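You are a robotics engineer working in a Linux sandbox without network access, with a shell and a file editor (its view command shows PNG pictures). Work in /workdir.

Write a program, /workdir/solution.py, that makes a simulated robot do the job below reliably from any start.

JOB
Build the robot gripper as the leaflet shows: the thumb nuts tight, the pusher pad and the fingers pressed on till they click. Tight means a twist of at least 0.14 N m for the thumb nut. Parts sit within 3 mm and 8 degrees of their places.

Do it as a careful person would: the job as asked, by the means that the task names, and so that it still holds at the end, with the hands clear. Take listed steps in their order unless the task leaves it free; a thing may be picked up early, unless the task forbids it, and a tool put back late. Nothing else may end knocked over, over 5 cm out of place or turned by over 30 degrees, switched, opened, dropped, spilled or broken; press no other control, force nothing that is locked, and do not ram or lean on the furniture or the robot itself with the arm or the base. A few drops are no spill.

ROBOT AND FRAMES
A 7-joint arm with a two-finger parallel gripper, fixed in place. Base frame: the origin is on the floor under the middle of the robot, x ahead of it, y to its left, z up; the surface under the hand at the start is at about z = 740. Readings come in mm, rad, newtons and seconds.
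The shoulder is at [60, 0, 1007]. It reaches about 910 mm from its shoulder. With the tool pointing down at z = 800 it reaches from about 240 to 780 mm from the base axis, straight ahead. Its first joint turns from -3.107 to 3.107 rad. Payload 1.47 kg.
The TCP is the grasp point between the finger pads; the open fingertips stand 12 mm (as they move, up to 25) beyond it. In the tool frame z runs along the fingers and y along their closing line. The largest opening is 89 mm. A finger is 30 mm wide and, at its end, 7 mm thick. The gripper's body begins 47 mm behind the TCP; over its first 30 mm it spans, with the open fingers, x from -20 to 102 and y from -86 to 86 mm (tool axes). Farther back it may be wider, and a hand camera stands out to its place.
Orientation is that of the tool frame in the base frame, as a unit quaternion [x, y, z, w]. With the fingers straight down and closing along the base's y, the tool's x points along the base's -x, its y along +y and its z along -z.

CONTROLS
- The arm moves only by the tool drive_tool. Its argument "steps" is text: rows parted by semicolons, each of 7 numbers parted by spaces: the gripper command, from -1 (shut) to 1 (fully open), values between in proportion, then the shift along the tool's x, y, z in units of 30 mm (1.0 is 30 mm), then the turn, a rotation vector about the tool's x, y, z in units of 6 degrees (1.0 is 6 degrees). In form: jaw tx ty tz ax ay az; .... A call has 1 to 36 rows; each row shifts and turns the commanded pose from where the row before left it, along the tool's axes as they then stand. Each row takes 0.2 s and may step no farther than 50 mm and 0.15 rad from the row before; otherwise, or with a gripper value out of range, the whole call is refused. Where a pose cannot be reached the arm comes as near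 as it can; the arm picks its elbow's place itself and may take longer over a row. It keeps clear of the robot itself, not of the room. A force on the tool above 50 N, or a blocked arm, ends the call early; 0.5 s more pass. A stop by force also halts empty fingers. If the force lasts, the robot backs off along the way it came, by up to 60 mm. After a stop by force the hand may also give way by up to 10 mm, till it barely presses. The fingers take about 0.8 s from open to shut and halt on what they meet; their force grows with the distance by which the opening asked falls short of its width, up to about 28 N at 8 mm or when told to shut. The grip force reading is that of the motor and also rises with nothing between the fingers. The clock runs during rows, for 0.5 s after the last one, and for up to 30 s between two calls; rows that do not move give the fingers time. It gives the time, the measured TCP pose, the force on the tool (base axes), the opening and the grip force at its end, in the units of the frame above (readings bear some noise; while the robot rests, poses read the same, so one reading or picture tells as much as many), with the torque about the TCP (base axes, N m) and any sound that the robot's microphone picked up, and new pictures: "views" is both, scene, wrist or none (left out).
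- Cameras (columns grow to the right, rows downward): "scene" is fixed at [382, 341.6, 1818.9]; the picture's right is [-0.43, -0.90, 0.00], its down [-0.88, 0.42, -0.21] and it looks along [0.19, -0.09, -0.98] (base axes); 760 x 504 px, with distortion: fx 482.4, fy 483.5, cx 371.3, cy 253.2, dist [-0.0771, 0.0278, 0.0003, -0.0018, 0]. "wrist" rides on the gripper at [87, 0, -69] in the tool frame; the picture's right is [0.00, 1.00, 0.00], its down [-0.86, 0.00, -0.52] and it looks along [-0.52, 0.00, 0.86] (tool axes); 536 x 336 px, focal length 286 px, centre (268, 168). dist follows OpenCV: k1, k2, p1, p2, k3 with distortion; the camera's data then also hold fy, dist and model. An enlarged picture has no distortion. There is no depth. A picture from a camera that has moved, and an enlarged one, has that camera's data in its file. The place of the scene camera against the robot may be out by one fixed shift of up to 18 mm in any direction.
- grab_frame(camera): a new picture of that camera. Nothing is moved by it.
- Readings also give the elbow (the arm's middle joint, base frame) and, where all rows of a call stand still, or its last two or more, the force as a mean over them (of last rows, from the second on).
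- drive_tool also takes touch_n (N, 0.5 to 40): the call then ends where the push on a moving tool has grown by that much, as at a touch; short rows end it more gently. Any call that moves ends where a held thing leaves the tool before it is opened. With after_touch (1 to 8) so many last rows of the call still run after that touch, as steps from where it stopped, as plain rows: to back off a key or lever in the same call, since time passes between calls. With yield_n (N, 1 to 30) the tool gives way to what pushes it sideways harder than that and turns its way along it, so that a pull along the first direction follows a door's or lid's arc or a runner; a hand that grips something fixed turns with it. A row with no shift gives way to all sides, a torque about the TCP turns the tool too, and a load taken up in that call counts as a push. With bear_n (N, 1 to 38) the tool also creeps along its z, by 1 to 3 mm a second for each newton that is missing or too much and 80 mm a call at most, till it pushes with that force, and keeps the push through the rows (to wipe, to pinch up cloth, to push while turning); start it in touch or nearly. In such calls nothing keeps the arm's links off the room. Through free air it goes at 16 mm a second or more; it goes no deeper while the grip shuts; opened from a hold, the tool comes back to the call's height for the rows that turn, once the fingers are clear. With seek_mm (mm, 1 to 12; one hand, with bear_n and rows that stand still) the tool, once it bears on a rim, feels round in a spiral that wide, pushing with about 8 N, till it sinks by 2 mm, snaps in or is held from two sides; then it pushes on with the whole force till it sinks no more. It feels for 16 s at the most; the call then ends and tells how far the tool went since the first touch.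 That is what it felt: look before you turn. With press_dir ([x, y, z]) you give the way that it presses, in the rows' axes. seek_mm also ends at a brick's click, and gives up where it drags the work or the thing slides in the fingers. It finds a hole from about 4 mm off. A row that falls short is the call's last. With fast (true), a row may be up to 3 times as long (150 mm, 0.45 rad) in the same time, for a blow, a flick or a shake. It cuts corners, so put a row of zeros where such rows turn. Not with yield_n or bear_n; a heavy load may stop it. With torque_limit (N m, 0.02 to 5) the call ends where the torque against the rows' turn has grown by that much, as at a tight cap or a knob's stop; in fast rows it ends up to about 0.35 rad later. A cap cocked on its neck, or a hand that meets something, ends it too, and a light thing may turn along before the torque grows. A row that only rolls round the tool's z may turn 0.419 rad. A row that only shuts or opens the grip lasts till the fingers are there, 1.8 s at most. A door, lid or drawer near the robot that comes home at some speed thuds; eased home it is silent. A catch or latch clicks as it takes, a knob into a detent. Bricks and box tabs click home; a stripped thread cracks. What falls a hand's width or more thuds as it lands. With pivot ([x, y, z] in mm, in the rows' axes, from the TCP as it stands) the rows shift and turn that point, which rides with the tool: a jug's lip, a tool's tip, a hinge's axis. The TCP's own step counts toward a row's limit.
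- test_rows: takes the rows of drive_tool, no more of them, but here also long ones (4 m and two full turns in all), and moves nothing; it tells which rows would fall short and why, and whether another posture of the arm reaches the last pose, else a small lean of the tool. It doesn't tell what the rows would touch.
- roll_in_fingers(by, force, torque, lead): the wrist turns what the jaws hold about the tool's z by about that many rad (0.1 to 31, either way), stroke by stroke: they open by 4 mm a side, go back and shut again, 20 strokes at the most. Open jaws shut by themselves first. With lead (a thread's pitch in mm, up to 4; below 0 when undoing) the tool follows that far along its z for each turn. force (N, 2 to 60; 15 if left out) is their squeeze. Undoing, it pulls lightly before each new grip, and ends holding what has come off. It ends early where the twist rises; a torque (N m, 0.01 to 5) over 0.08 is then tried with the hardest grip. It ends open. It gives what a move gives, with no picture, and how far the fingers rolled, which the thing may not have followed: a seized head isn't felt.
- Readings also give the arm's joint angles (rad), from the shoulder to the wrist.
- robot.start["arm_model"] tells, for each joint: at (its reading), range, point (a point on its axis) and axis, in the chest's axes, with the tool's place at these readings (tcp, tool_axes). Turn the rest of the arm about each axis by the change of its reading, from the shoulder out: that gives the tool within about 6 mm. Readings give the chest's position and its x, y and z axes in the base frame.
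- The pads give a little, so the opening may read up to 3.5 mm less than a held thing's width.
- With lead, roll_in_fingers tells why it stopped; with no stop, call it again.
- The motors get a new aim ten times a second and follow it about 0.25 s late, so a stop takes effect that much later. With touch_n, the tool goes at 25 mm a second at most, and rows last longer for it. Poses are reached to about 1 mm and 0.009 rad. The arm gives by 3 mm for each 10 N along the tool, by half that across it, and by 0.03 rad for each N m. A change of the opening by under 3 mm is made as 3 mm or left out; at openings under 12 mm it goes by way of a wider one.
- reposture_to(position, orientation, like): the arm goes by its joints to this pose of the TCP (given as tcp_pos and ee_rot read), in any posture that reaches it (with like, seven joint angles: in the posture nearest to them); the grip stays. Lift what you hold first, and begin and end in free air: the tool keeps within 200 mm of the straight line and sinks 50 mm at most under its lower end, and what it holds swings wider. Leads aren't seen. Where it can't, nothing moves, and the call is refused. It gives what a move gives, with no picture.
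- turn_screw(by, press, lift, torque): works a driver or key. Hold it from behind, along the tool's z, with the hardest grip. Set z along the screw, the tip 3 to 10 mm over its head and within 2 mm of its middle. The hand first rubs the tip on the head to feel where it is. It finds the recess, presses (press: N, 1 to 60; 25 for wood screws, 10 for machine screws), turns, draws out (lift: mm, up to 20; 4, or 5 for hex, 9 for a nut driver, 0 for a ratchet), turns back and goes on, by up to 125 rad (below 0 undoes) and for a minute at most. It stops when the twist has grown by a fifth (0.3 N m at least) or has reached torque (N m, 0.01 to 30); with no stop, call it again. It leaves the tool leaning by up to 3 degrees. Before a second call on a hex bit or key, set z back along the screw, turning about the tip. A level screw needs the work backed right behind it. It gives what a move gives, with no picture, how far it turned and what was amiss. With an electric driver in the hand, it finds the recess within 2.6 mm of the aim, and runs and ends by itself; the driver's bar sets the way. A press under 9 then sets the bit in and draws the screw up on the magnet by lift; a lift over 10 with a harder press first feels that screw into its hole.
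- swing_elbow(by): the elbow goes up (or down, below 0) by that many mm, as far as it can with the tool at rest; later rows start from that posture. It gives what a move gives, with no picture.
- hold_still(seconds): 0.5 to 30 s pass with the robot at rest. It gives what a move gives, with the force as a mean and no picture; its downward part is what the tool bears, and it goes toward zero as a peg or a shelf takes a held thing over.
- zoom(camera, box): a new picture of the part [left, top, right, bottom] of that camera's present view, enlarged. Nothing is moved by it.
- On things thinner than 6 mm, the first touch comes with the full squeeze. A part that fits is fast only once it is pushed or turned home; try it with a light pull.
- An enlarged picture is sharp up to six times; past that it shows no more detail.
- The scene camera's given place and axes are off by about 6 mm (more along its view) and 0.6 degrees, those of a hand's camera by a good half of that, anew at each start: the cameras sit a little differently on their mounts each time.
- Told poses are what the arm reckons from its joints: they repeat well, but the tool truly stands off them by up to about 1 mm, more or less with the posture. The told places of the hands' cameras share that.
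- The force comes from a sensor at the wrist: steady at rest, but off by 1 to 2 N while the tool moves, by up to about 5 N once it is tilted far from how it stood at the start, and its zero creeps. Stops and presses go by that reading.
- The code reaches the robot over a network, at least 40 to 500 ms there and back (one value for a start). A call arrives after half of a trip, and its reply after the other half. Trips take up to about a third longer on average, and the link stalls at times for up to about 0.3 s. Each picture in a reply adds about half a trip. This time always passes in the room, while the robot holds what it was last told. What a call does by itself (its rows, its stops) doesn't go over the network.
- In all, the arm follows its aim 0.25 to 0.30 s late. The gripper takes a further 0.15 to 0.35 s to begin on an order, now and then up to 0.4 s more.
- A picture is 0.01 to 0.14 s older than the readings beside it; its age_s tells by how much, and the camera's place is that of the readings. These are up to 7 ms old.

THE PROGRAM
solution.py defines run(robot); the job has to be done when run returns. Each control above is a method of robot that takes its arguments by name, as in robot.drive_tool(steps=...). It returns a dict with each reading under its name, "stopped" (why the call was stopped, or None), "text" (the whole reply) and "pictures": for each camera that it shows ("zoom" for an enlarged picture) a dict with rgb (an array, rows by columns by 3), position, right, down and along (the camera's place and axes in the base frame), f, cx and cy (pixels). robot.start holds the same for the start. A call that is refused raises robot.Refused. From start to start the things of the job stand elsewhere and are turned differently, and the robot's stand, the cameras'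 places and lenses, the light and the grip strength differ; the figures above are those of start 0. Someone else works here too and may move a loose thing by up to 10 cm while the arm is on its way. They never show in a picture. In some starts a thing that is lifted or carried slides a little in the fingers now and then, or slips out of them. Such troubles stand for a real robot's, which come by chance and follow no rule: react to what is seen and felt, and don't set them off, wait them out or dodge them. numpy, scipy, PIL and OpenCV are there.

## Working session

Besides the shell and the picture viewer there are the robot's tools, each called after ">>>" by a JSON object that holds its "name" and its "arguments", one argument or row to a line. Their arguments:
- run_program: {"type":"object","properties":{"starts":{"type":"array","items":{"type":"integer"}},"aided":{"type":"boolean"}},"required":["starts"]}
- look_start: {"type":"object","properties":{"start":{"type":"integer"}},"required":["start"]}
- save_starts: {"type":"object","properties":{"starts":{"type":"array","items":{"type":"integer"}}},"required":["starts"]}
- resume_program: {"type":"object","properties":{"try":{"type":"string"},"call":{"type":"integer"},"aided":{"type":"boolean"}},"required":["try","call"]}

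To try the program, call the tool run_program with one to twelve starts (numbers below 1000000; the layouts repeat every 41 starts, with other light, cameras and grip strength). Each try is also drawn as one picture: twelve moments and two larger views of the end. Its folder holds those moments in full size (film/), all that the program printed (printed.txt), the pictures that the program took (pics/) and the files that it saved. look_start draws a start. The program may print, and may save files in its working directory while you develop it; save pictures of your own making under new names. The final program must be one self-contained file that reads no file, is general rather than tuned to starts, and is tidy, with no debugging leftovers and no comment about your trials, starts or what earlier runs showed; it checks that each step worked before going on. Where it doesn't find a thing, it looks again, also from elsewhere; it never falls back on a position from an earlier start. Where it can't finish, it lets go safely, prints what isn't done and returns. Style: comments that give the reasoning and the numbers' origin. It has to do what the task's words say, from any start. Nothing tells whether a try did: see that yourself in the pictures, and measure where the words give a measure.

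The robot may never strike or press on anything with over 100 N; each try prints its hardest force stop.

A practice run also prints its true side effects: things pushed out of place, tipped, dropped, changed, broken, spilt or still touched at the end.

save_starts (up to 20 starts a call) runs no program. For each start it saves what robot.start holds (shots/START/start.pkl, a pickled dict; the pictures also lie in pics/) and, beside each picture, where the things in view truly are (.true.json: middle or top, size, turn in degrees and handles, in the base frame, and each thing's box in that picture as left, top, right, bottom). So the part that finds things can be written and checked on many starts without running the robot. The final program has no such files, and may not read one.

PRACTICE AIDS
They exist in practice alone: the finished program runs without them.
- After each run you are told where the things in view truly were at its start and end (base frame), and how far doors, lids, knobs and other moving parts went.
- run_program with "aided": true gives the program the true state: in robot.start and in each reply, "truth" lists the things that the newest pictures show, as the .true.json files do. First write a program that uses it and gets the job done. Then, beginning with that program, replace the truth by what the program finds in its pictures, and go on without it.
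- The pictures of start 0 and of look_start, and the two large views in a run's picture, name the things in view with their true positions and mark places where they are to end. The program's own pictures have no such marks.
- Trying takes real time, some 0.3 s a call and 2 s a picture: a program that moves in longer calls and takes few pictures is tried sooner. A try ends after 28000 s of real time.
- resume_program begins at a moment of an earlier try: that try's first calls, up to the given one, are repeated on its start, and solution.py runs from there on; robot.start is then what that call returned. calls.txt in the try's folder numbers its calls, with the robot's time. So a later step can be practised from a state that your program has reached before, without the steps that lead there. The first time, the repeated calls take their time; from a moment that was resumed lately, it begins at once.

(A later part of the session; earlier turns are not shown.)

```bash
cd /workdir && cat src/a_geometry.py src/c_arm.py
```

```text
"""Builds the robot gripper in the leaflet's order: spring, piston, three jaws, cover, three thumb nuts,
pusher pad, three fingers, three sleeves.

Everything is found with the hand camera, by laying edge models of the parts on its pictures. The camera is
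first calibrated on the gripper's body. Each part is then taken, measured in the fingers, lowered on to its
seat by touch, pressed or turned home, and looked at there. Whatever goes wrong raises a Setback, and the
step is begun again from new pictures.

Poses are 4 x 4 matrices; lengths are in mm, angles in degrees, forces in N.
"""

import itertools
import re
from collections import namedtuple
from contextlib import suppress
from dataclasses import dataclass
from functools import cached_property

import cv2
import numpy as np
from numpy.linalg import inv, norm
from scipy.spatial.transform import Rotation


class Setback(Exception):
    """Something didn't work out; the step can be begun again."""


class DeadEnd(Exception):
    """The job can't go on."""


# ------------------------------------------------------------------ geometry

def pose(p=(0, 0, 0), yaw=0.0, pitch=0.0, roll=0.0):
    T = np.eye(4)
    T[:3, :3] = Rotation.from_euler("ZYX", [yaw, pitch, roll], degrees=True).as_matrix()
    T[:3, 3] = p
    return T


def nudge(v):
    """Pose from a shift v[:3] and a rotation vector v[3:]."""
    T = np.eye(4)
    T[:3, :3] = Rotation.from_rotvec(np.array(v[3:6], float), degrees=True).as_matrix()
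    T[:3, 3] = v[:3]
    return T


def twist(T):
    """The inverse of nudge."""
    return np.r_[T[:3, 3], Rotation.from_matrix(T[:3, :3]).as_rotvec(degrees=True)]


def apply(T, points):
    return np.asarray(points, float) @ T[:3, :3].T + T[:3, 3]


def raised(T, height):
    return pose((0, 0, height)) @ T


def wrap(angle):
    return (angle + 180) % 360 - 180


def yaw_of(T):
    return np.degrees(np.arctan2(-T[0, 1], T[1, 1]))


def apart(A, B):
    """Level distance between two poses."""
    return norm(A[:2, 3] - B[:2, 3])


def grid(*axes):
    """All combinations of the values given for each axis, one to a row."""
    return np.array(list(itertools.product(*map(np.atleast_1d, axes))), float)


def span(reach, step):
    """Values from -reach to reach."""
    return np.arange(-round(reach / step), round(reach / step) + 1) * step


def around(r, z):
    """Twelve points on a level circle."""
    return tuple((r * np.cos(a), r * np.sin(a), z) for a in np.arange(12) * np.pi / 6)


# -------------------------------------------------------------------- shapes

# A box from low to high, or with a bore (0 too) the cylinder within it; into leads to its frame.
Solid = namedtuple("Solid", "into low high bore outlined")


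class Shape:
    """A thing as the camera sees it: points 2 to 3 mm apart along its edges, and solids that can hide them."""

    def __init__(self):
        self.points, self.tangents, self.solids = np.zeros((0, 3)), np.zeros((0, 3)), []

    def edge(self, points, tangents):
        self.points = np.vstack([self.points, points])
        self.tangents = np.vstack([self.tangents, tangents])

    def ring(self, r, z, x=0.0, arc=(0, 360)):
        n = int((16 + 2 * r) * (arc[1] - arc[0]) / 360)
        a = np.radians(arc[0] + (np.arange(n) + 0.5) / n * (arc[1] - arc[0]))
        self.edge(np.c_[x + r * np.cos(a), r * np.sin(a), np.full(n, z)], np.c_[-np.sin(a), np.cos(a), 0 * a])

    def line(self, a, b):
        a, d = np.array(a, float), np.subtract(b, a)
        n = max(3, int(norm(d) / 2))
        self.edge(a + np.outer(np.arange(1, n + 1) / (n + 1), d), np.tile(d / norm(d), (n, 1)))

    def oblong(self, x0, x1, half, z):
        corners = [(x0, -half, z), (x1, -half, z), (x1, half, z), (x0, half, z)]
        for i in range(4):
            self.line(corners[i - 1], corners[i])

    def cylinder(self, r, z0, z1, x=0.0, bore=0.0, outline=True):
        self.solids.append(Solid(pose((-x, 0, 0)), np.array([-r, -r, z0]), np.array([r, r, z1]), bore, outline))

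    def block(self, x0, x1, y0, y1, z0, z1):
        self.solids.append(Solid(pose(), np.array([x0, y0, z0]), np.array([x1, y1, z1]), None, False))

    def include(self, other, T):
        """Adds another shape that lies at T."""
        self.edge(apply(T, other.points), other.tangents @ T[:3, :3].T)
        self.solids += [solid._replace(into=solid.into @ inv(T)) for solid in other.solids]
        return self

    def outline(self, eye):
        """The edge points that eye can see and their tangents, with the cylinders' flanks as seen from there."""
        points, tangents = [self.points], [self.tangents]
        for into, low, high, *_ in (solid for solid in self.solids if solid.outlined):
            r, (x, y, _) = high[0], apply(into, eye)
            zs = np.linspace(low[2], high[2], int(np.clip((high[2] - low[2]) / 2, 3, 12)) + 2)[1:-1]
            for a in np.arctan2(y, x) + np.array([-1, 1]) * np.arccos(r / max(r, np.hypot(x, y))):
                points.append(apply(inv(into), grid(r * np.cos(a), r * np.sin(a), zs)))
                tangents.append(np.tile(into[2, :3], (len(zs), 1)))
        points, tangents = np.vstack(points), np.vstack(tangents)
        visible = ~self.hides(points, eye, -0.25)       # shrunk, so that a solid doesn't hide its own edges
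        return points[visible], tangents[visible]

    def hides(self, points, eye, grow):
        """Which points have one of the solids, grown by that much, between them and the eye."""
        hidden = np.zeros(len(points), bool)
        for into, low, high, bore, _ in self.solids:
            start = apply(into, points)
            ray = apply(into, eye) - start
            ray[np.abs(ray) < 1e-9] = 1e-9
            t0, t1 = (low - grow - start) / ray, (high + grow - start) / ray
            enter, leave = np.minimum(t0, t1).max(1), np.maximum(t0, t1).min(1)
            if bore is not None:
                a, b = (ray[:, :2] ** 2).sum(1), (start[:, :2] * ray[:, :2]).sum(1)
                root = np.sqrt(np.maximum(b * b - a * ((start[:, :2] ** 2).sum(1) - (high[0] + grow) ** 2), 0))
                enter, leave = np.maximum(enter, (-b - root) / a), np.minimum(leave, (-b + root) / a)
                widest = np.maximum(*(norm(start[:, :2] + t[:, None] * ray[:, :2], axis=1)
                                      for t in (np.maximum(enter, 0), leave)))
                leave[widest < bore - grow] = -1        # the ray stays within the bore
            hidden |= (leave > enter) & (leave > 0) & (enter < 1)
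        return hidden


# The sizes below are the kit's, measured in enlarged pictures from several sides to about 0.2 mm.
# Each part's origin is the middle of its underside; its x points away from the gripper's axis.

def stud_shape():
    s = Shape()
    s.ring(2, 17)
    s.cylinder(2.95, 1, 16)
    return s


def body_shape():
    s, third = Shape(), Shape()
    s.ring(62, 64)
    s.cylinder(62, 0, 64, bore=23.2, outline=False)
    for y in (-12.3, 12.3):                          # a jaw's slot
        third.line((21, y, 64), (56.3, y, 64))
    third.line((56.3, -12.3, 64), (56.3, 12.3, 64))
    third.ring(23.2, 64, arc=(36, 84))               # the bore's rim between two slots
    third.include(stud_shape(), pose((-45, 0, 64)))
    for yaw in (0, 120, 240):
        s.include(third, pose(yaw=yaw))
    return s


def spring_shape():
    s = Shape()
    s.ring(10.3, 32.3)
    s.ring(7.85, 32.3)
    s.ring(10.3, 1.5)
    s.cylinder(10.3, 1.5, 32.3)
    return s


def piston_shape():
    s = Shape()
    for r, z0, z1 in ((21.75, 1, 21.3), (15, 21.3, 37.6), (8, 37.6, 70.5)):
        s.ring(r, z0)
        s.ring(r, z1)
        s.cylinder(r, z0, z1)
    s.ring(6.5, 72)
    return s


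def jaw_shape():
    s = Shape()
    s.oblong(-20, 19.7, 11.9, 0)
    s.oblong(-14, 19.7, 11.9, 15.6)
    s.line((-20, -11.9, 6), (-20, 11.9, 6))
    s.oblong(-9.8, 19.7, 6.95, 15.6)                 # the rib, by which it is held
    s.oblong(-9.8, 19.7, 6.95, 30)
    for side in (-1, 1):
        s.line((-20, side * 11.9, 6), (-14, side * 11.9, 15.6))      # the wedge, which faces the piston
        s.line((19.7, side * 11.9, 0), (19.7, side * 11.9, 15.6))
        for x in (-9.8, 19.7):
            s.line((x, side * 6.95, 15.6), (x, side * 6.95, 30))
    s.block(-20, 19.7, -11.9, 11.9, 0, 6)
    s.block(-14, 19.7, -11.9, 11.9, 0, 15.6)
    s.block(-9.8, 19.7, -6.95, 6.95, 15, 30)
    for x in (-3, 13):                               # the pins that take a finger
        s.ring(1.5, 38, x)
        s.cylinder(2.5, 30, 37, x)
    return s


def cover_shape():
    s, third = Shape(), Shape()
    for r, z0, z1 in ((62, 0, 8), (17.85, 8, 20)):   # the plate, and the boss by which it is held
        s.ring(r, z0)
        s.ring(r, z1)
        s.cylinder(r, z0, z1, bore=8.6)
    s.ring(8.6, 20)
    third.oblong(25, 57, 7.7, 8)                     # for a jaw's rib
    third.ring(3.45, 8, x=-45)                       # for a stud
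    for yaw in (0, 120, 240):
        s.include(third, pose(yaw=yaw))
    return s


def fitted_cover_shape():
    """The cover on the body. It is black on black there, but for its outer rim."""
    s = Shape()
    s.ring(62, 8)
    s.cylinder(62, 0, 8, outline=False)
    s.cylinder(17.85, 8, 20, outline=False)
    return s


def nut_shape():
    s = Shape()
    s.ring(9.7, 14)
    s.ring(3.5, 14)
    s.ring(9.7, 4)
    s.cylinder(9.7, 4, 14)
    s.ring(6.5, 0)
    s.ring(3.5, 0)
    s.cylinder(6.5, 0, 4.5)
    return s


def pad_shape():
    s = Shape()
    s.ring(13, 0)
    s.ring(8.4, 0)
    s.ring(13, 14.5)
    s.ring(11.5, 16)
    s.cylinder(13, 0, 14.5)
    s.cylinder(11.5, 14, 16, outline=False)
    return s


def finger_shape():
    s = Shape()
    s.oblong(-14.9, 14.9, 7.9, 0)
    s.oblong(-14.9, 14.9, 7.9, 16.1)
    for x, y in grid((-14.9, 14.9), (-7.9, 7.9)):
        s.line((x, y, 0), (x, y, 16.1))
    s.block(-14.9, 14.9, -7.9, 7.9, 0, 16.1)
    s.cylinder(5, 16.1, 35.5, x=-7)                  # the post that takes a sleeve
    s.ring(5, 35.5, x=-7)
    s.ring(3.5, 37, x=-7)
    return s


def sleeve_shape():
    s = Shape()
    s.ring(9, 0.3)
    s.ring(9, 19.8)
    s.ring(5.25, 18.9)
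    s.cylinder(9, 0.3, 19.8, bore=6.5)
    return s


def tip_reach(opening):
    """How far the robot's fingertips stand beyond the TCP. They swing on links, from the data sheet's 12 mm
    to its 25; the values between were measured by touching the bench."""
    return np.interp(opening, (20, 30, 40, 50, 70, 89), (24.9, 24.6, 23.8, 22.4, 18.5, 12.0))


def hand_shape(opening):
    """The robot's own fingers (30 mm wide, 7 mm thick at the end) as far as they get in the camera's way."""
    s, tip, y = Shape(), tip_reach(opening), opening / 2
    for y0, y1, z in ((y, y + 7, tip), (y, y + 13, tip - 18), (y, y + 30, tip - 32)):
        s.block(-15, 15, y0, y1, -47, z)
        s.block(-15, 15, -y1, -y0, -47, z)
    return s


@dataclass(eq=False)
class Kind:
    name: str
    shape: Shape
    period: float       # the turn after which it looks the same; 0 for a round thing
    radius: float
    height: float
    spots: tuple        # points on its top at which its colour is read
    hue: tuple          # range of hue there, wide enough for a colour cast; None for grey, white and black
    width: float = 0    # between the pads
    tips: float = 0     # height on the part of the fingertips that hold it ...
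    floor: float = 0    # ... and what no corner of them may go below: a shoulder of the part, or its host
    middle: float = 0   # x of the grip
    rests: tuple = ()   # how it can lie when it has fallen over: (tilt, turn about its own z, period)

    def box(self, T):
        """Points that enclose it at T."""
        return apply(T, [*around(self.radius, 0), *around(self.radius, self.height)])

    def look_alikes(self, T):
        """A jaw's or finger's top is nearly alike both ways round, and the body's three ways round
        differ only by what is fitted: only the whole shape tells which."""
        if self is BODY:
            return [T @ pose(yaw=yaw) for yaw in (0, 120, 240)]
        return [T, T @ pose((2 * self.middle, 0, 0), 180)] if self in (JAW, FINGER) else [T]

    @cached_property
    def fallen(self):
        """The ways in which it can lie, each as a kind of its own whose x points to the part's top."""
        kinds = []
        for tilt, spin, period in self.rests:
            rest = pose(pitch=tilt) @ pose((0, 0, -self.height / 2), spin)
            low, high = (bound(apply(rest, self.shape.points), 0) for bound in (np.min, np.max))
            rest, (length, width, top) = raised(rest, -low[2]), high - low
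            if tilt < 180:      # its underside comes 3 mm inside the fingers' rear edge: both reach the ground together
                spots, middle = apply(rest, grid((-2, 2), (-2, 2), (6, 9, 12))), low[0] + 12
            else:               # upside down it is so low that only the leaning fingers' front corners get round it
                spots, middle = self.spots, -8
            kinds.append(Kind(f"fallen {self.name}", Shape().include(self.shape, rest), period,
                              np.hypot(length, width) / 2, top, spots, self.hue, width, middle=middle))
        return kinds


BODY = Kind("body", body_shape(), 120, 62, 81, around(59, 64), None)
STUD = Kind("stud", stud_shape(), 0, 3, 17, (), None)
SPRING = Kind("spring", spring_shape(), 0, 10.5, 34, around(9.1, 33), (-25, 12),
              width=20.6, tips=24, floor=20, rests=[(90, 0, 180)])
PISTON = Kind("piston", piston_shape(), 0, 22, 72, around(18.5, 21.3), (28, 70),
              width=16, tips=47, floor=42, rests=grid((90, 106), 0, 360))
JAW = Kind("jaw", jaw_shape(), 360, 23, 38, grid((-7, 5, 17), (-4.5, 4.5), 30), None,
           width=14, tips=18, floor=17.5, middle=5,
           rests=[*grid(90, (0, 90, 180, 270), 360), *grid(109, (90, 270), 360)])
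COVER = Kind("cover", cover_shape(), 120, 62, 20, around(21, 8), None, width=35.7, tips=9.5, floor=9.2)
NUT = Kind("thumb nut", nut_shape(), 0, 10, 14, around(6.5, 14), (30, 70),
           width=19.8, tips=4, floor=2, rests=[(90, 0, 360), (180, 0, 0)])
PAD = Kind("pusher pad", pad_shape(), 0, 13, 16, around(7, 16), None,
           width=26, tips=4, floor=2, rests=[(90, 0, 360), (180, 0, 0)])
FINGER = Kind("finger", finger_shape(), 360, 17, 37, grid((3, 7, 11), (-4, 4), 16), (190, 250),
              width=15.8, tips=3.5, floor=2, rests=grid(90, (0, 90, 180, 270), 360))
SLEEVE = Kind("sleeve", sleeve_shape(), 0, 9, 20, around(7.7, 20), (8, 32),
              width=18, tips=11, floor=9, rests=[(90, 0, 180)])


# ----------------------------------------------------------------------- arm

# From the robot's data sheet and its arm model: the wrist lies 247 mm behind the TCP, 76 mm off the tool's axis.
SHOULDER = np.array([60.0, 0.0, 1007.0])
WRIST_BACK, WRIST_ASIDE = 247.0, 76.0
FULLY_OPEN = 89.0


def hand(p, heading, lean=0.0):
    """Tool pose with the fingers down and the camera on the side of heading; lean swings the tips that way."""
    return pose(p, heading, -lean, 180)


def lifted(T, z):
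    """The tool pose T drawn back along its fingers, or straight up if it leans far, till it is at least at z."""
    way = T[:3, 2] if T[2, 2] < -0.75 else np.array([0, 0, 1])
    return pose(way * max(z - T[2, 3], 0) / way[2]) @ T


def heading_of(T):
    return np.degrees(np.arctan2(T[0, 1], -T[1, 1]))


def bearing(T):
    """Direction of a pose from the shoulder. With this as its heading the last joint is in mid-range."""
    return np.degrees(np.arctan2(T[1, 3] - SHOULDER[1], T[0, 3] - SHOULDER[0]))


def wrist_turn(T):
    return wrap(heading_of(T) - bearing(T))


def stretch(T):
    """Distance from the shoulder to the wrist."""
    d = T[:3, 3] - WRIST_BACK * T[:3, 2] - SHOULDER
    along = d @ T[:3, 2]
    return np.hypot(along, norm(d - along * T[:3, 2]) - WRIST_ASIDE)


def in_reach(T):
    """By its model the arm stretches to 649 mm and its last joint turns 175 degrees each way; both get a margin."""
    return stretch(T) < 634 and abs(wrist_turn(T)) < 166


class Arm:
    """Motion by absolute poses, and the camera that rides on the hand."""

    def __init__(self, robot):
        self.robot, self.reading = robot, robot.start
        self.jaw = 1.0
        self.aim = self.at              # the commanded pose, which isn't told and so has to be tracked
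        self.load = None                # the kind of part in the fingers
        self.clicked = False
        self.correction = np.eye(4)     # from the camera's told pose to its true one
        self.picture = robot.start["pictures"]["wrist"]
        self.mounts = [inv(self.at) @ View(self.picture, self.correction).told]

    @property
    def at(self):
        T = np.eye(4)
        T[:3, :3] = Rotation.from_quat(self.reading["ee_rot"]).as_matrix()
        T[:3, 3] = self.reading["tcp_pos"]
        return T

    @property
    def opening(self):
        return self.reading["gripper_width"]

    @property
    def mount(self):
        """Tool <- camera as told; the median over all pictures, as each reading is rounded."""
        first = self.mounts[0]
        return first @ nudge(np.median([twist(inv(first) @ M) for M in self.mounts], 0))

    def call(self, control, aim=None, **arguments):
        """Any control that moves, to aim if that is known. Listens for a click, notices when a held part is gone,
        and returns why the call stopped, if it did."""
        try:
            self.reading = control(**arguments)
        except self.robot.Refused as refusal:
            raise Setback(f"the robot refused a move ({refusal})") from refusal
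        self.aim = self.at if aim is None or self.reading["stopped"] else aim
        self.clicked |= bool(re.search(r"heard:.*(snap|click)", self.reading["text"]))
        if self.load and not self.grips(self.load):
            kind, self.load = self.load, None
            raise Setback(f"the {kind.name} slipped out of the fingers")
        return self.reading["stopped"]

    def grips(self, kind):
        """The opening may read up to 3.5 mm less than the held width."""
        return abs(self.opening - kind.width + 1) < 3.5

    def drive(self, poses, **options):
        """One row for each pose, in drive_tool's units and 36 to a call. Returns whether all of them were run."""
        for i in range(0, len(poses), 36):
            chunk = poses[i:i + 36]
            rows = [[self.jaw, *(twist(inv(A) @ B) / (30, 30, 30, 6, 6, 6))] for A, B in zip([self.aim, *chunk], chunk)]
            steps = "; ".join(" ".join(f"{v:.5f}" for v in row) for row in rows)
            if self.call(self.robot.drive_tool, chunk[-1], steps=steps, **options):
                return False
        if not options:
            # In free air the arm settles within 0.3 mm of its aim, so a lasting miss is an error of the tracking.
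            # Only a large one is taken in full, lest the readings' noise come with it.
            miss = twist(inv(self.aim) @ self.at)
            self.aim = self.aim @ nudge(miss * (0.7 if norm(miss) < 3 else 1))
        return True

    def path(self, start, goal, step):
        """Poses along the straight line, at most step mm and 7.5 degrees apart (a row may turn by 8.6).
        The hand turns the way round that keeps the last joint in range."""
        h0, h1 = (bearing(T) + wrist_turn(T) for T in (start, goal))
        level = pose(yaw=-h0) @ start
        tilt = twist(inv(level) @ pose(yaw=-h1) @ goal)[3:]
        shift = goal[:3, 3] - start[:3, 3]
        n = int(max(norm(shift) / step, (abs(h1 - h0) + norm(tilt)) / 7.5)) + 1
        poses = []
        for t in np.arange(1, n + 1) / n:
            T = pose(yaw=h0 + t * (h1 - h0)) @ level @ nudge(np.r_[0, 0, 0, t * tilt])
            T[:3, 3] = start[:3, 3] + t * shift
            poses.append(T)
        return poses

    def go(self, *goals, step=35.0, **options):
        """Through the goals. The arm follows 0.3 s late, so two still rows at the end let it settle."""
        poses = []
        for goal in goals:
            poses += self.path(poses[-1] if poses else self.aim, goal, step)
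        return self.drive(poses + [poses[-1]] * 2, **options)

    def sink(self, goal, force, row):
        """Straight to the goal in rows of that length, or till the push has grown by force."""
        return self.drive(self.path(self.aim, goal, row) + [goal], touch_n=force)

    def rise(self, z):
        if self.aim[2, 3] < z - 1:
            self.go(lifted(self.aim, z))

    def set_opening(self, opening):
        """Takes effect with the next move."""
        self.jaw = float(np.clip(2 * opening / FULLY_OPEN - 1, -1, 1))

    def grip(self, opening):
        self.set_opening(opening)
        self.drive([self.aim])

    def unwind(self, T):
        """To T with the elbow up and the forearm unrolled, where the joints have most room."""
        like = [np.radians(bearing(T)), 0.0, 0.0, 1.8, 0.0, 1.2, -np.radians(wrist_turn(T))]
        self.call(self.robot.reposture_to, position=T[:3, 3].tolist(), like=like,
                  orientation=Rotation.from_matrix(T[:3, :3]).as_quat().tolist())

    def photo(self, box):
        view = View(self.robot.zoom(camera="wrist", box=[float(v) for v in box])["pictures"]["zoom"], self.correction)
        self.mounts.append(inv(self.at) @ view.told)
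        view.tool = view.told @ inv(self.mount)
        view.screens.append((hand_shape(self.load.width if self.load else self.opening), view.tool))
        return view

    def photo_of(self, points, margin):
        """A picture that the points fill with margin mm to spare; enlarged past six times it would be no sharper."""
        whole = View(self.picture, self.correction)
        seen = apply(inv(self.at @ self.mount @ self.correction), points)
        uv, spare = whole.project(seen), margin * whole.f / seen[:, 2].mean()
        low, high = uv.min(0) - spare, uv.max(0) + spare
        size = whole.size * np.clip(((high - low) / whole.size).max(), 1 / 6, 1)
        corner = np.clip((low + high - size) / 2, 0, whole.size - size)
        return self.photo([*corner, *(corner + size)])
```

```bash
cd /workdir && sed -n 290,312p src/d_job.py; ls runs | tail -30; ls runs/033_start52; tail -30 runs/033_start52/calls.txt | cut -c1-300; cat runs/033_start52/printed.txt | tail -30 | cut -c1-600
```

```text
                self.held = nudge(twist(inv(arm.at) @ pick) * (1, 0, 1, 0, 1, 0)) @ held
                arm.go(raised(pick, 30), step=15)       # straight up, as the spring stands over a dowel
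                return
            arm.grip(kind.width + PLAY)
        arm.go(pick @ pose((0, 0, -70)))
        raise Setback(f"the fingers didn't get the {kind.name}")

    def fetch(self, step):
        """Finds the step's part and lifts it. Returns how it is to be turned on its seat."""
        kind = step.kind
        for T in self.candidates(kind):
            if plan := self.plan(step, T):
                view, (T, support) = self.approach(kind, T, plan[0])
                if support > LIKELY and (plan := self.plan(step, T, view)):
                    pick, held, turn = plan
                    self.take(kind, pick, held)
                    self.emptied.append(T)
                    return turn
        raise DeadEnd(f"no {kind.name} was found within reach")

    def let_go(self):
        arm, kind = self.arm, self.arm.load
        arm.go(arm.at)      # takes the load off, so that the hand doesn't spring forward
022_start11
022_start13
022_start15
023_start11
024_start15
025_start15
026_start15
027_start13
028_start13
029_start10
029_start16
029_start17
029_start18
029_start19
029_start41
029_start43
029_start45
029_start46
029_start8
030_start13
031_start13
032_start10
032_start18
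032_start41
032_start44
032_start47
032_start48
032_start52
032_start57
033_start52
calls.txt
film
film.png
printed.txt
solution.py
169 480.0 s zoom
170 482.6 s drive_tool
171 484.8 s drive_tool
172 547.1 s roll_in_fingers
173 606.8 s roll_in_fingers
174 640.6 s roll_in_fingers
175 642.1 s drive_tool
176 643.8 s reposture_to
177 643.9 s zoom
178 648.1 s drive_tool
179 648.2 s zoom
180 652.2 s drive_tool
181 653.9 s drive_tool
182 655.4 s drive_tool
183 659.8 s drive_tool
184 660.0 s zoom
185 660.2 s zoom
186 660.6 s zoom
187 662.0 s drive_tool
188 663.5 s drive_tool
189 665.0 s drive_tool
190 666.3 s drive_tool
191 667.8 s drive_tool
192 669.5 s drive_tool
193 670.8 s drive_tool
194 670.9 s zoom
195 672.4 s drive_tool
196 674.5 s drive_tool
197 774.2 s roll_in_fingers
198 777.2 s roll_in_fingers
[437.9, -0.4, 848.2] [0.035, -0.112, -0.037, 2.545, -0.009, 0.707, 0.007] 674.5
clock: 774.2
tcp_pos: [451.8, 3.4, 851.7]
ee_rot: [-0.296, 0.955, -0.006, 0.007]
ft_force: [0.3, 0.1, 0.6]
mean force: [0.54, -0.05, 0.17]
ft_torque: [-0.01, 0.05, -0.01]
gripper_width: 88.8
finger_force: 0.0
joint angles: [-0.075, -0.084, 0.087, 2.505, -0.002, 0.705, 2.553]
elbow: [88.1, 1.9, 1302.9]
chest position: [0.1, 0.0, 1007.0]
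chest axes: [[1.0, 0.0, 0.0], [0.0, 1.0, 0.0], [0.0, 0.0, 1.0]]
fingers rolled: 18.605
strokes: 8
clock: 777.2
tcp_pos: [449.9, 4.1, 853.3]
ee_rot: [-0.296, 0.955, -0.006, 0.006]
ft_force: [0.2, 0.2, 0.8]
mean force: [0.72, -0.17, 2.03]
ft_torque: [-0.02, 0.04, 0.0]
gripper_width: 0.0
finger_force: 22.5
joint angles: [-0.073, -0.094, 0.087, 2.51, 0.0, 0.71, 2.555]
elbow: [84.9, 3.0, 1303.7]
chest position: [0.1, 0.0, 1007.0]
chest axes: [[1.0, 0.0, 0.0], [0.0, 1.0, 0.0], [0.0, 0.0, 1.0]]
fingers rolled: 0.0
strokes: 0
stopped: the jaws are shut, and hold nothing
```

View /workdir/runs/033_start52/film.png

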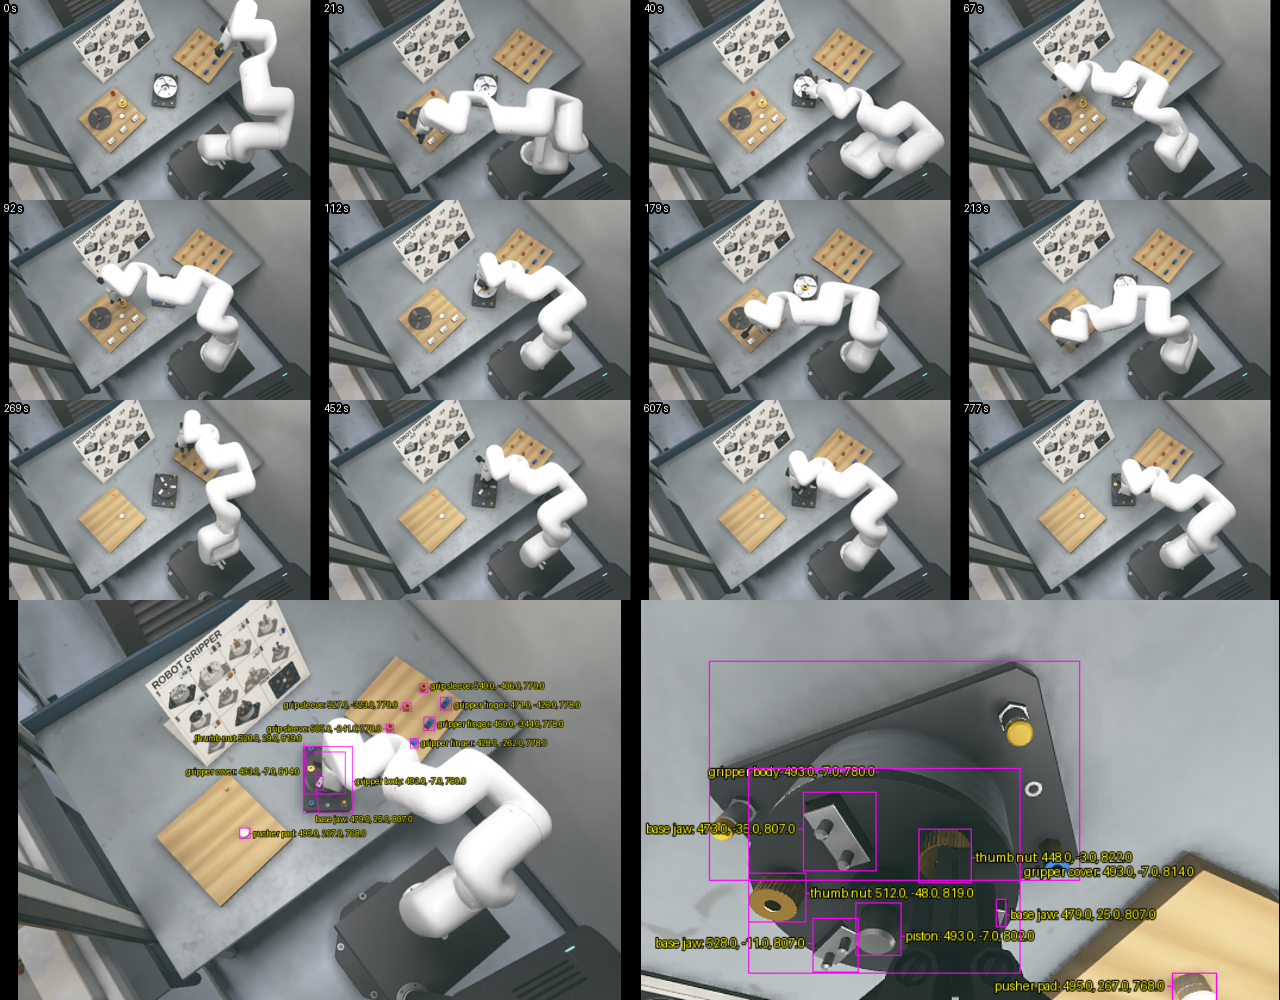

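```bash
cd /workdir && cat solution.py; cat dev/hook.py dev/trace.py; cat src/b_vision.py
```

```text
def run(robot):
    s=robot.start
    print(s['tcp_pos'],s['joint angles'],s['clock'])
    for k in range(2):
        o=robot.roll_in_fingers(by=31,force=15,torque=0.2,lead=1.0)
        print(o['text'])


# ---- dev hooks
import pickle, time
np.set_printoptions(precision=2,suppress=True,linewidth=200)
def draw(view,items,scale=1):
    im=cv2.resize(view.rgb,None,fx=scale,fy=scale,interpolation=cv2.INTER_CUBIC)
    for k,it in enumerate(items):
        P,u,n=view.edges(*it)
        for p in u: cv2.circle(im,tuple(np.round(((p+.5)*scale-.5)*16).astype(int)),16,[(255,0,255),(0,255,0),(0,255,255)][k%3],-1,cv2.LINE_AA,4)
    return im
def save(ims,path,cols=2):
    h=max(i.shape[0] for i in ims);w=max(i.shape[1] for i in ims); m=np.zeros((h*((len(ims)+cols-1)//cols),w*cols,3),np.uint8)
    for k,i in enumerate(ims): m[k//cols*h:k//cols*h+i.shape[0],k%cols*w:k%cols*w+i.shape[1]]=i
    cv2.imwrite(path,m[...,::-1])
KINDS={'gripper body':BODY,'red spring':SPRING,'piston':PISTON,'base jaw':JAW,'gripper cover':COVER,'thumb nut':NUT,'pusher pad':PAD,'gripper finger':FINGER,'grip sleeve':SLEEVE}

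# ---- dev tracing
import os
class Spy:
    def __init__(s,r,n0=0): s.r=r; s.start=r.start; s.Refused=r.Refused; s.n=n0; s.last=r.start; s.truth=r.start.get('truth')
    def __getattr__(s,name):
        f=getattr(s.r,name)
        def g(**k):
            s.n+=1
            o=f(**k)
            if o.get('truth'): s.truth=o['truth']; pickle.dump(o['truth'],open(f'truth{s.n:03d}.pkl','wb'))
            if 'tcp_pos' in o:
                opt={a:b for a,b in k.items() if a not in('steps','position','orientation','like')}
                snd=[l for l in o['text'].split('\n') if 'sound' in l.lower() or 'hear' in l.lower() or 'click' in l.lower()]
                LOG(f"  #{s.n} {name[:5]} {k['steps'].count(';')+1 if 'steps' in k else ''} {opt or ''} t={o['clock']:.0f} p={np.array(o['tcp_pos'])} F={np.array(o['ft_force'])} w={o['gripper_width']} {(o['stopped'] or '').replace('the force on the tool changed by as much as was asked','TOUCH').split('; the commanded')[0]} {snd or ''}")
                if opt and set(opt)-{'touch_n'}: LOG('     TEXT',o['text'].split('chest axes')[-1].replace('\n',' | ')[90:600])
            return o
        return g
_log=open('trace.txt','w')
def LOG(*a): _print(*a,file=_log,flush=True)
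_print=print
def print(*a): _print(f'#{SPY[0].n}',*a); LOG('!!!',*a)
T0=time.time(); _n=[0]; SPY=[None]
def plain(sh): return dict(vars(sh),solids=[tuple(x) for x in sh.solids])
def keep(self,kind,shape,T,s,reach,sigma,screens):
    _n[0]+=1
    LOG(f"  v{_n[0]:03d} {kind.name} sup={s.support:.2f} at={s.pose[:3,3]} yaw={yaw_of(s.pose):.1f} d={twist(inv(T)@s.pose)} px/mm={self.scale(T):.1f}")
    im=draw(self,[(shape,s.pose,screens)]); cv2.putText(im,f'{_n[0]} {kind.name} {s.support:.2f}',(4,16),0,.55,(255,255,0),2)
    cv2.imwrite(f'v{_n[0]:03d}.jpg',im[...,::-1])
    pickle.dump(dict(rgb=self.rgb,f=self.f,centre=self.centre,camera=self.camera,told=self.told,tool=getattr(self,'tool',None),kind=kind.name,T=T,pose=s.pose,reach=reach,sigma=sigma,shape=plain(shape),screens=[(plain(a),b) for a,b in [*self.screens,*screens]]),open(f'v{_n[0]:03d}.pkl','wb'))
_locate=View.locate
def locate(self,kind,shape,T,reach,sigma,screens=()):
    s=_locate(self,kind,shape,T,reach,sigma,screens); keep(self,kind,shape,T,s,reach,sigma,screens)
    return s
View.locate=locate
ALLK=[BODY,SPRING,PISTON,JAW,COVER,NUT,PAD,FINGER,SLEEVE]
def tile_dict(t): return dict(rgb=t.rgb,f=t.f,cx=t.centre[0]+.5,cy=t.centre[1]+.5,right=t.told[:3,0],down=t.told[:3,1],along=t.told[:3,2],position=t.told[:3,3])
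SIMPLE=(int,float,bool,type(None),np.ndarray,np.floating)
def dump(job,i,name=None):
    a=job.arm
    st=dict(i=i,n=SPY[0].n,arm={k:v for k,v in vars(a).items() if k in('jaw','aim','correction','picture','mounts','clicked')},
      job={k:v for k,v in vars(job).items() if isinstance(v,SIMPLE) or k=='emptied'},
      tiles=[tile_dict(t) for t in job.tiles],known=[tile_dict(t) for t in job.first],done=[s.done for s in job.steps])
    pickle.dump(st,open(name or f'state{i:02d}.pkl','wb'))
_init=Job.__init__
def init(job,robot):
    if not RESUME: return _init(job,robot)
    st=pickle.load(open(RESUME,'rb'))
    robot.start=dict(robot.start); robot.start['pictures']={'wrist':st['arm']['picture']}; robot.n=st['n']
    _init(job,robot); vars(job.arm).update(st['arm']); vars(job).update(st['job'])
    job.tiles=[View(t,job.arm.correction) for t in st['tiles']]
    job.first=[View(t,job.arm.correction) for t in st.get('known',[])]
    for s,p in zip(job.steps,st['done']):
        s.done=p
        if p and SKIP and s.kind is NUT: s.seat=raised(s.seat,6)
Job.__init__=init
_complete=Job.complete
def complete(job,s):
    i=job.steps.index(s)
    if s.done or i>LAST: return
    dump(job,i); LOG(f'=== step {i} {s.kind.name} at call {SPY[0].n} real {int(time.time()-T0)}')
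    _complete(job,s)
    if SKIP and s.kind is NUT: s.seat=raised(s.seat,6)
Job.complete=complete
_attempt=Job.attempt
def attempt(job,s,again):
    if again:
        dump(job,job.steps.index(s),f'retry{SPY[0].n:03d}.pkl'); LOG(f'=== retry at call {SPY[0].n}')
    if SKIP and s.kind is NUT:
        try: return _attempt(job,s,again)
        except Skip: return
    return _attempt(job,s,again)
Job.attempt=attempt
class Skip(Exception): pass
_tighten=Job.tighten
def tighten(job,T):
    if SKIP: raise Skip()
    return _tighten(job,T)
Job.tighten=tighten
_see_held=Job.see_held
def see_held(job,doubt):
    h=job.held; k=job.arm.load; _see_held(job,doubt); v=LASTV[0]; T=v.tool@job.held
    keep(v,k,k.shape,v.tool@h,Sighting(T,v.support(k.shape,T)),0,None,[]); LOG('  held moved',job.held[:3,3]-h[:3,3],twist(job.held@inv(h))[3:])
LASTV=[None]; _photo=Arm.photo
def photo(a,box): LASTV[0]=_photo(a,box); return LASTV[0]
Arm.photo=photo
Job.see_held=see_held
_plan=Job.plan
def plan(job,step,T,view=None):
    p=_plan(job,step,T,view)
    if view and p: LOG(f'  plan wrist={wrist_turn(p[0]):.0f} lean={np.degrees(np.arccos(min(1,-p[0][2,2]))):.0f} clutter={view.clutter(step.kind,T,p[0]):.2f}')
    return p
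Job.plan=plan
_cal=Job.calibrate
def cal(job,b):
    sup=View.support; out=[]
    def spy(v,*a): out.append(sup(v,*a)); return out[-1]
    View.support=spy
    try: _cal(job,b)
    finally: View.support=sup; LOG('cal',twist(job.arm.correction),job.table,np.array(out[-4:]))
Job.calibrate=cal
_readings=View.readings
def readings(v,kind,near,levels):
    View.locate=_locate
    try: R=_readings(v,kind,near,levels)
    finally: View.locate=locate
    U=max([0]+[s.support for z in levels for s in v.search(kind,kind.shape,z,1) if apart(s.pose,near)<kind.radius+12])
    LOG('stray',kind.name,near[:2,3].round(),f'U={U:.2f}',' | '.join(f"{kind.fallen.index(w)}@{T[2,3]-740:.0f} {s:.2f}" for w,T,s in R[:3]))
    if R: keep(v,R[0][0],R[0][0].shape,R[0][1],Sighting(*R[0][1:]),0,None,[])
    return R
View.readings=readings
_su=Job.stand_up
def su(job,k,w,T): LOG('STAND',k.name,k.fallen.index(w),T[:3,3],round(yaw_of(T))); _su(job,k,w,T)
Job.stand_up=su
_run=run
def run(robot):
    SPY[0]=Spy(robot); _run(SPY[0]); LOG('END real',int(time.time()-T0))


# -------------------------------------------------------------------- vision

Match = namedtuple("Match", "points normals pixels weights")
Sighting = namedtuple("Sighting", "pose support")

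# Support is the share of a shape's edges that a picture shows. Other things' edges and the wood's grain lend
# a wrong shape up to CHANCE. A right one is CLEAR even in shade or glare, and SURE in fair light.
CHANCE, LIKELY, CLEAR, SURE = 0.28, 0.4, 0.5, 0.65
QUARTER_TURN = np.array([[0.0, 1.0], [-1.0, 0.0]])


def best_of(sightings):
    return max(sightings, key=lambda s: s.support)


def lies(way, support, rivals):
    """Whether a fallen part's support beats that of upright ones in its place. Upside down (and so round),
    a part shows nearly all the edges of an upright one as well, so there a tie within 0.15 counts."""
    return support + 0.15 * (not way.period) > max([CLEAR, *rivals])


def doubled(directions):
    """Unit vectors at twice the angle: equal for an edge from dark to light and from light to dark."""
    x, y = directions[..., 0], directions[..., 1]
    return np.stack([x * x - y * y, 2 * x * y], -1) / np.maximum(x * x + y * y, 1e-12)[..., None]


def edge_field(image, blur):
    """For each pixel the doubled direction of the colour gradient. Its length nears 1 on any edge that is
    steeper than 6 levels a pixel, well above the cameras' grain of 1 to 2."""
    gx, gy = (cv2.Sobel(image, cv2.CV_32F, *d, scale=1 / 8) for d in ((1, 0), (0, 1)))
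    xx, yy, xy = (gx * gx).sum(2), (gy * gy).sum(2), (gx * gy).sum(2)
    field = np.dstack([xx - yy, 2 * xy]) / (xx + yy + 6.0 ** 2)[..., None]
    return cv2.GaussianBlur(field, (0, 0), blur)


def sample(image, pixels):
    pixels = pixels.astype(np.float32)
    return cv2.remap(image, pixels[..., 0], pixels[..., 1], cv2.INTER_LINEAR, borderMode=cv2.BORDER_REPLICATE)


def solve(matches, cameras, sigma, x, scale):
    """Robust least squares: the x for which cameras(x), a list of (view, camera <- thing), lay the matched
    points on their edges. sigma is the spread expected of x, where 0 holds a value fixed; points that stay
    more than about scale pixels off count for little."""
    def residuals(x):
        return np.concatenate([((view.project(apply(T, m.points)) - m.pixels) * m.normals).sum(1)
                               for m, (view, T) in zip(matches, cameras(x))])

    x, sigma = np.array(x, float), np.array(sigma, float)
    free = np.flatnonzero(sigma)
    r = residuals(x)
    J = np.array([(residuals(x + 1e-3 * np.eye(len(x))[i]) - r) / 1e-3 for i in free]).T
    strength, step = np.concatenate([m.weights for m in matches]), np.zeros(len(free))
    for _ in range(6):
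        w = strength / (1 + ((r + J @ step) / scale) ** 2) ** 2
        step = -np.linalg.solve(J.T @ (J * w[:, None]) + np.diag(sigma[free] ** -2),
                                J.T @ (w * r) + x[free] / sigma[free] ** 2)
    x[free] += step
    return x


class View:
    """One picture of the hand camera. Screens are (shape, pose) of what may stand in front of the thing sought."""

    def __init__(self, picture, correction):
        self.rgb, self.f = picture["rgb"], picture["f"]
        self.centre = np.array([picture["cx"], picture["cy"]]) - 0.5    # OpenCV counts from a pixel's middle
        self.size = np.array(self.rgb.shape[1::-1])
        self.told = np.eye(4)
        self.told[:3, :3] = Rotation.from_matrix(
            np.column_stack([picture["right"], picture["down"], picture["along"]])).as_matrix()
        self.told[:3, 3] = picture["position"]
        self.camera = self.told @ correction
        self.tool, self.screens = None, []
        # The square root makes edges in the shade count like those in the light; 16 keeps the range at 256.
        self.image = cv2.GaussianBlur(16 * np.sqrt(self.rgb.astype(np.float32) + 8), (0, 0), 0.8)

    @cached_property
    def roughness(self):
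        """Under 0.25 on a bare board or bench, near 1 on a thing's edge."""
        return norm(edge_field(self.image, 1.5), axis=2)

    def project(self, in_camera):
        return self.centre + self.f * in_camera[..., :2] / np.maximum(in_camera[..., 2:], 1.0)

    def pixels(self, points):
        return self.project(apply(inv(self.camera), points))

    def ground(self, pixels, z):
        """Where the pixels' rays meet the level z; flat rays are cut short."""
        rays = np.c_[(pixels - self.centre) / self.f, np.ones(len(pixels))] @ self.camera[:3, :3].T
        return self.camera[:3, 3] + rays * ((self.camera[2, 3] - z) / np.maximum(-rays[:, 2:], 0.55))

    def scale(self, T):
        """Pixels per mm at T."""
        return self.f / max((inv(self.camera) @ T)[2, 3], 1.0)

    def sees(self, points, screens=()):
        uv = self.pixels(points)
        ok = (uv > 3).all(1) & (uv < self.size - 4).all(1)
        for shape, T in [*self.screens, *screens]:
            ok &= ~shape.hides(apply(inv(T), points), (inv(T) @ self.camera)[:3, 3], 0.5)
        return ok

    def edges(self, shape, T, screens=()):
        """The shape's visible edge points, their pixels and the edges' normals in the picture."""
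        points, tangents = shape.outline((inv(T) @ self.camera)[:3, 3])
        ok = self.sees(apply(T, points), screens)
        points, tangents = points[ok], tangents[ok]
        uv = self.pixels(apply(T, points))
        normals = (self.pixels(apply(T, points + 0.01 * tangents)) - uv) @ QUARTER_TURN
        return points, uv, normals / np.maximum(norm(normals, axis=1), 1e-9)[:, None]

    def match(self, shape, T, reach, screens=()):
        """Looks across each edge of the shape, up to reach pixels, for a steep and near edge in the picture.
        A slope of 2 levels a pixel is grain and has no weight; one of 10 has the full weight."""
        points, uv, normals = self.edges(shape, T, screens)
        if len(points) < 12:        # too little to tell six unknowns
            return None
        t = span(reach + 1.5, 0.5)
        across = uv[:, None] + t[:, None] * normals[:, None]
        profile = sum(sample(self.image, across + k * (normals @ QUARTER_TURN)[:, None]) for k in (-1.5, 0, 1.5)) / 3
        slope, t = norm(profile[:, 2:] - profile[:, :-2], axis=2), t[2:-2]
        before, here, after = slope[:, :-2], slope[:, 1:-1], slope[:, 2:]
        merit = ((here >= before) & (here > after)) * np.minimum(here, 25) * np.exp(-0.5 * (t / (0.6 * reach)) ** 2)
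        best = np.arange(len(points)), merit.argmax(1)
        found = merit[best] > 0
        bend = np.minimum(before[best] - 2 * here[best] + after[best], -1e-6)
        offset = t[best[1]] + found * 0.25 * (before[best] - after[best]) / bend     # the top of a parabola
        return Match(points, normals, uv + offset[:, None] * normals, found * np.clip((here[best] - 2) / 8, 0, 1))

    def support(self, shape, T, screens=()):
        """The share of the shape's visible edges that the picture shows within 0.3 mm, the shapes' own error."""
        slack = max(0.8, 0.3 * self.scale(T))
        m = self.match(shape, T, 2 * slack, screens)
        if m is None:
            return 0.0
        return float(np.mean(m.weights * (norm(self.pixels(apply(T, m.points)) - m.pixels, axis=1) < slack)))

    def fit(self, shape, T, sigma, reach=1.5, screens=(), axes=None):
        """Refines a pose that is right to about reach mm. sigma: see solve; in those axes, or the thing's own."""
        axes = T if axes is None else axes
        x, into, rest = np.zeros(6), inv(self.camera) @ axes, inv(axes) @ T
        for share in (1, 0.7, 0.5, 0.3, 0.2, 0.2):
            pixels = max(2.0, share * reach * self.scale(T))
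            m = self.match(shape, axes @ nudge(x) @ rest, pixels, screens)
            if m is None:
                return Sighting(T, 0.0)
            x = solve([m], lambda x: [(self, into @ nudge(x) @ rest)], sigma, x, max(0.6, pixels / 3))
        T = axes @ nudge(x) @ rest
        return Sighting(T, self.support(shape, T, screens))

    def scan(self, shape, T, trials, step, screens=(), axes=None):
        """Of the trial nudges of T (step mm apart), the one that lays most of the shape on edges."""
        axes = T if axes is None else axes
        points, _, normals = self.edges(shape, T, screens)
        if len(points) < 12:
            return T
        some = slice(None, None, 1 + len(points) // 200)
        points, normals = apply(inv(axes) @ T, points[some]), normals[some]
        field = edge_field(self.image, max(0.7, 0.5 * step * self.scale(T)))
        turned = Rotation.from_rotvec(trials[:, 3:], degrees=True).as_matrix() @ points.T
        uv = self.project(apply(inv(self.camera) @ axes, turned.transpose(0, 2, 1) + trials[:, None, :3]))
        return axes @ nudge(trials[(sample(field, uv) * doubled(normals)).sum((1, 2)).argmax()]) @ inv(axes) @ T

    def locate(self, kind, shape, T, reach, sigma, screens=()):
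        """Finds a thing that is within reach mm of T and turned so far that its rim moves half as much."""
        step = max(0.5, reach / 8)
        turns = np.degrees(span(reach, 1.5 * step) / kind.radius) / 2 if kind.period else 0
        T = self.scan(shape, T, grid(span(reach, step), span(reach, step), 0, 0, 0, turns), step, screens)
        sigma = np.multiply(sigma, (1, 1, 1, 1, 1, bool(kind.period)))
        return self.fit(shape, T, sigma, 1.5 * step + sigma[2], screens)

    def colour_fits(self, kind, T):
        """Tells apart the round things of like size. The bounds on saturation leave room for a colour cast."""
        spots = apply(T, kind.spots)
        spots = spots[self.sees(spots)]
        if len(spots) < 3:
            return False
        rgb = np.median(sample(self.rgb, self.pixels(spots)[None])[0], 0).astype(np.float32)
        hue, saturation, value = cv2.cvtColor(rgb[None, None] / 255, cv2.COLOR_RGB2HSV)[0, 0]
        if kind.hue is None:
            return saturation < 0.33
        glare = value > 0.9 and saturation < 0.3     # a top that mirrors the lamp loses its colour
        return glare or saturation > 0.12 and (hue - kind.hue[0]) % 360 < kind.hue[1] - kind.hue[0]

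    def clutter(self, kind, T, tool):
        """The share of the ground under the open fingers at tool that shows edges: a neighbour may stand there."""
        side = kind.width / 2 + np.arange(3, 18)
        spots = apply(tool, grid(span(17, 1), np.r_[-side, side], 24))
        spots[:, 2] = T[2, 3] + 5
        spots = spots[self.sees(spots, [(kind.shape, T)]) & (norm(spots[:, :2] - T[:2, 3], axis=1) > kind.radius + 3)]
        if not len(spots):
            return 0.0
        return np.mean(sample(self.roughness, self.pixels(spots)[None]) > 0.25)

    def changes(self, before, z):
        """Points on the level z where there are edges that an earlier picture from the same place lacks.
        In a survey's picture a part is 20 to 50 pixels across, and the view repeats to 3."""
        fresh = (self.roughness > 0.3) & (cv2.dilate(before.roughness, np.ones((7, 7), np.uint8)) < 0.25)
        density = cv2.GaussianBlur(fresh.astype(np.float32), (0, 0), 12)
        peaks = (density == cv2.dilate(density, np.ones((41, 41), np.uint8))) & (density > 0.03)
        return self.ground(np.argwhere(peaks)[:, ::-1], z)

    def search(self, kind, shape, z, most=4):
        """Sightings of a thing that stands on the level z, anywhere in the picture.

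        The picture is redrawn as from straight above at the height of each of the shape's level rims;
        there the rims look the same wherever the thing stands, so they can be found by correlation.
        The best dozen places are then checked for their colour and fitted."""
        cell = 1.25 if kind.radius < 40 else 2.0        # mm; half of the finest detail that is told apart
        ground, drop = self.ground(grid((0, 1), (0, 1)) * self.size, z), self.camera[2, 3] - z
        xs, ys = (np.arange(ground[:, i].min(), ground[:, i].max(), cell) for i in (0, 1))
        plane = np.dstack(np.meshgrid(xs, ys))
        points, tangents = shape.outline((0, 0, 1e4))
        rims = (np.abs(tangents[:, 2]) < 0.7) & (points[:, 2] > 6.5)     # lower ones are half hidden at a slant
        heights = np.round(points[:, 2] / 3)
        yaws = np.arange(0, kind.period, np.degrees(2.4 * cell / kind.radius)) if kind.period else [0.0]
        half = int(norm(points[rims, :2], axis=1).max() / cell) + 2
        image = cv2.GaussianBlur(self.image, (0, 0), max(0.3, 0.35 * cell * self.f / drop))
        scores = np.zeros((len(yaws), *plane.shape[:2]), np.float32)
        for height in np.unique(heights[rims]):
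            layer = rims & (heights == height)
            uv = self.pixels(np.dstack([plane, np.full(plane.shape[:2], z + points[layer, 2].mean())]))
            field = edge_field(sample(image, uv), 0.6) * ((uv > 2) & (uv < self.size - 3)).all(2)[..., None]
            channels = cv2.split(field.astype(np.float32))
            for score, yaw in zip(scores, yaws):
                turn = pose(yaw=yaw)
                column, row = np.round(apply(turn, points[layer])[:, :2] / cell + half).astype(int).T
                kernel = np.zeros((2 * half + 1, 2 * half + 1, 2), np.float32)
                np.add.at(kernel, (row, column), -doubled(apply(turn, tangents[layer])))
                for channel, weights in zip(channels, cv2.split(kernel)):
                    score += cv2.filter2D(channel, -1, weights, borderType=cv2.BORDER_CONSTANT) / rims.sum()
        best = scores.max(0)
        peaks = np.argwhere((best == cv2.dilate(best, np.ones((half, half), np.uint8))) & (best > 0.15))
        found = []
        for row, column in sorted(peaks, key=lambda p: -best[tuple(p)])[:12]:
            T = pose((*plane[row, column], z), yaws[scores[:, row, column].argmax()])
            if len(found) < most and self.colour_fits(kind, T):
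                found.append(best_of(self.fit(shape, W, (2, 2, 0.5, 0, 0, 4 * bool(kind.period)), 2 * cell)
                                     for W in kind.look_alikes(T)))
        return found

    def readings(self, kind, near, levels):
        """(way, pose, support) for the ways in which a fallen part may lie about near. A small shape fits on
        any corner of a larger one, so they are ranked by the length of edge that they explain beyond chance."""
        found = []
        for way, z in itertools.product(kind.fallen, levels):
            for T, _ in self.search(way, way.shape, z, 2):
                if apart(T, near) < 35:     # half the longest part
                    found.append((way, *best_of(self.locate(way, way.shape, T @ pose(yaw=yaw), 6, (3, 3, 1, 2, 2, 5))
                                                for yaw in np.arange(0, way.period or 90, 90))))
        return sorted(found, key=lambda r: (CHANCE - r[2]) * len(self.edges(r[0].shape, r[1])[0]))
```

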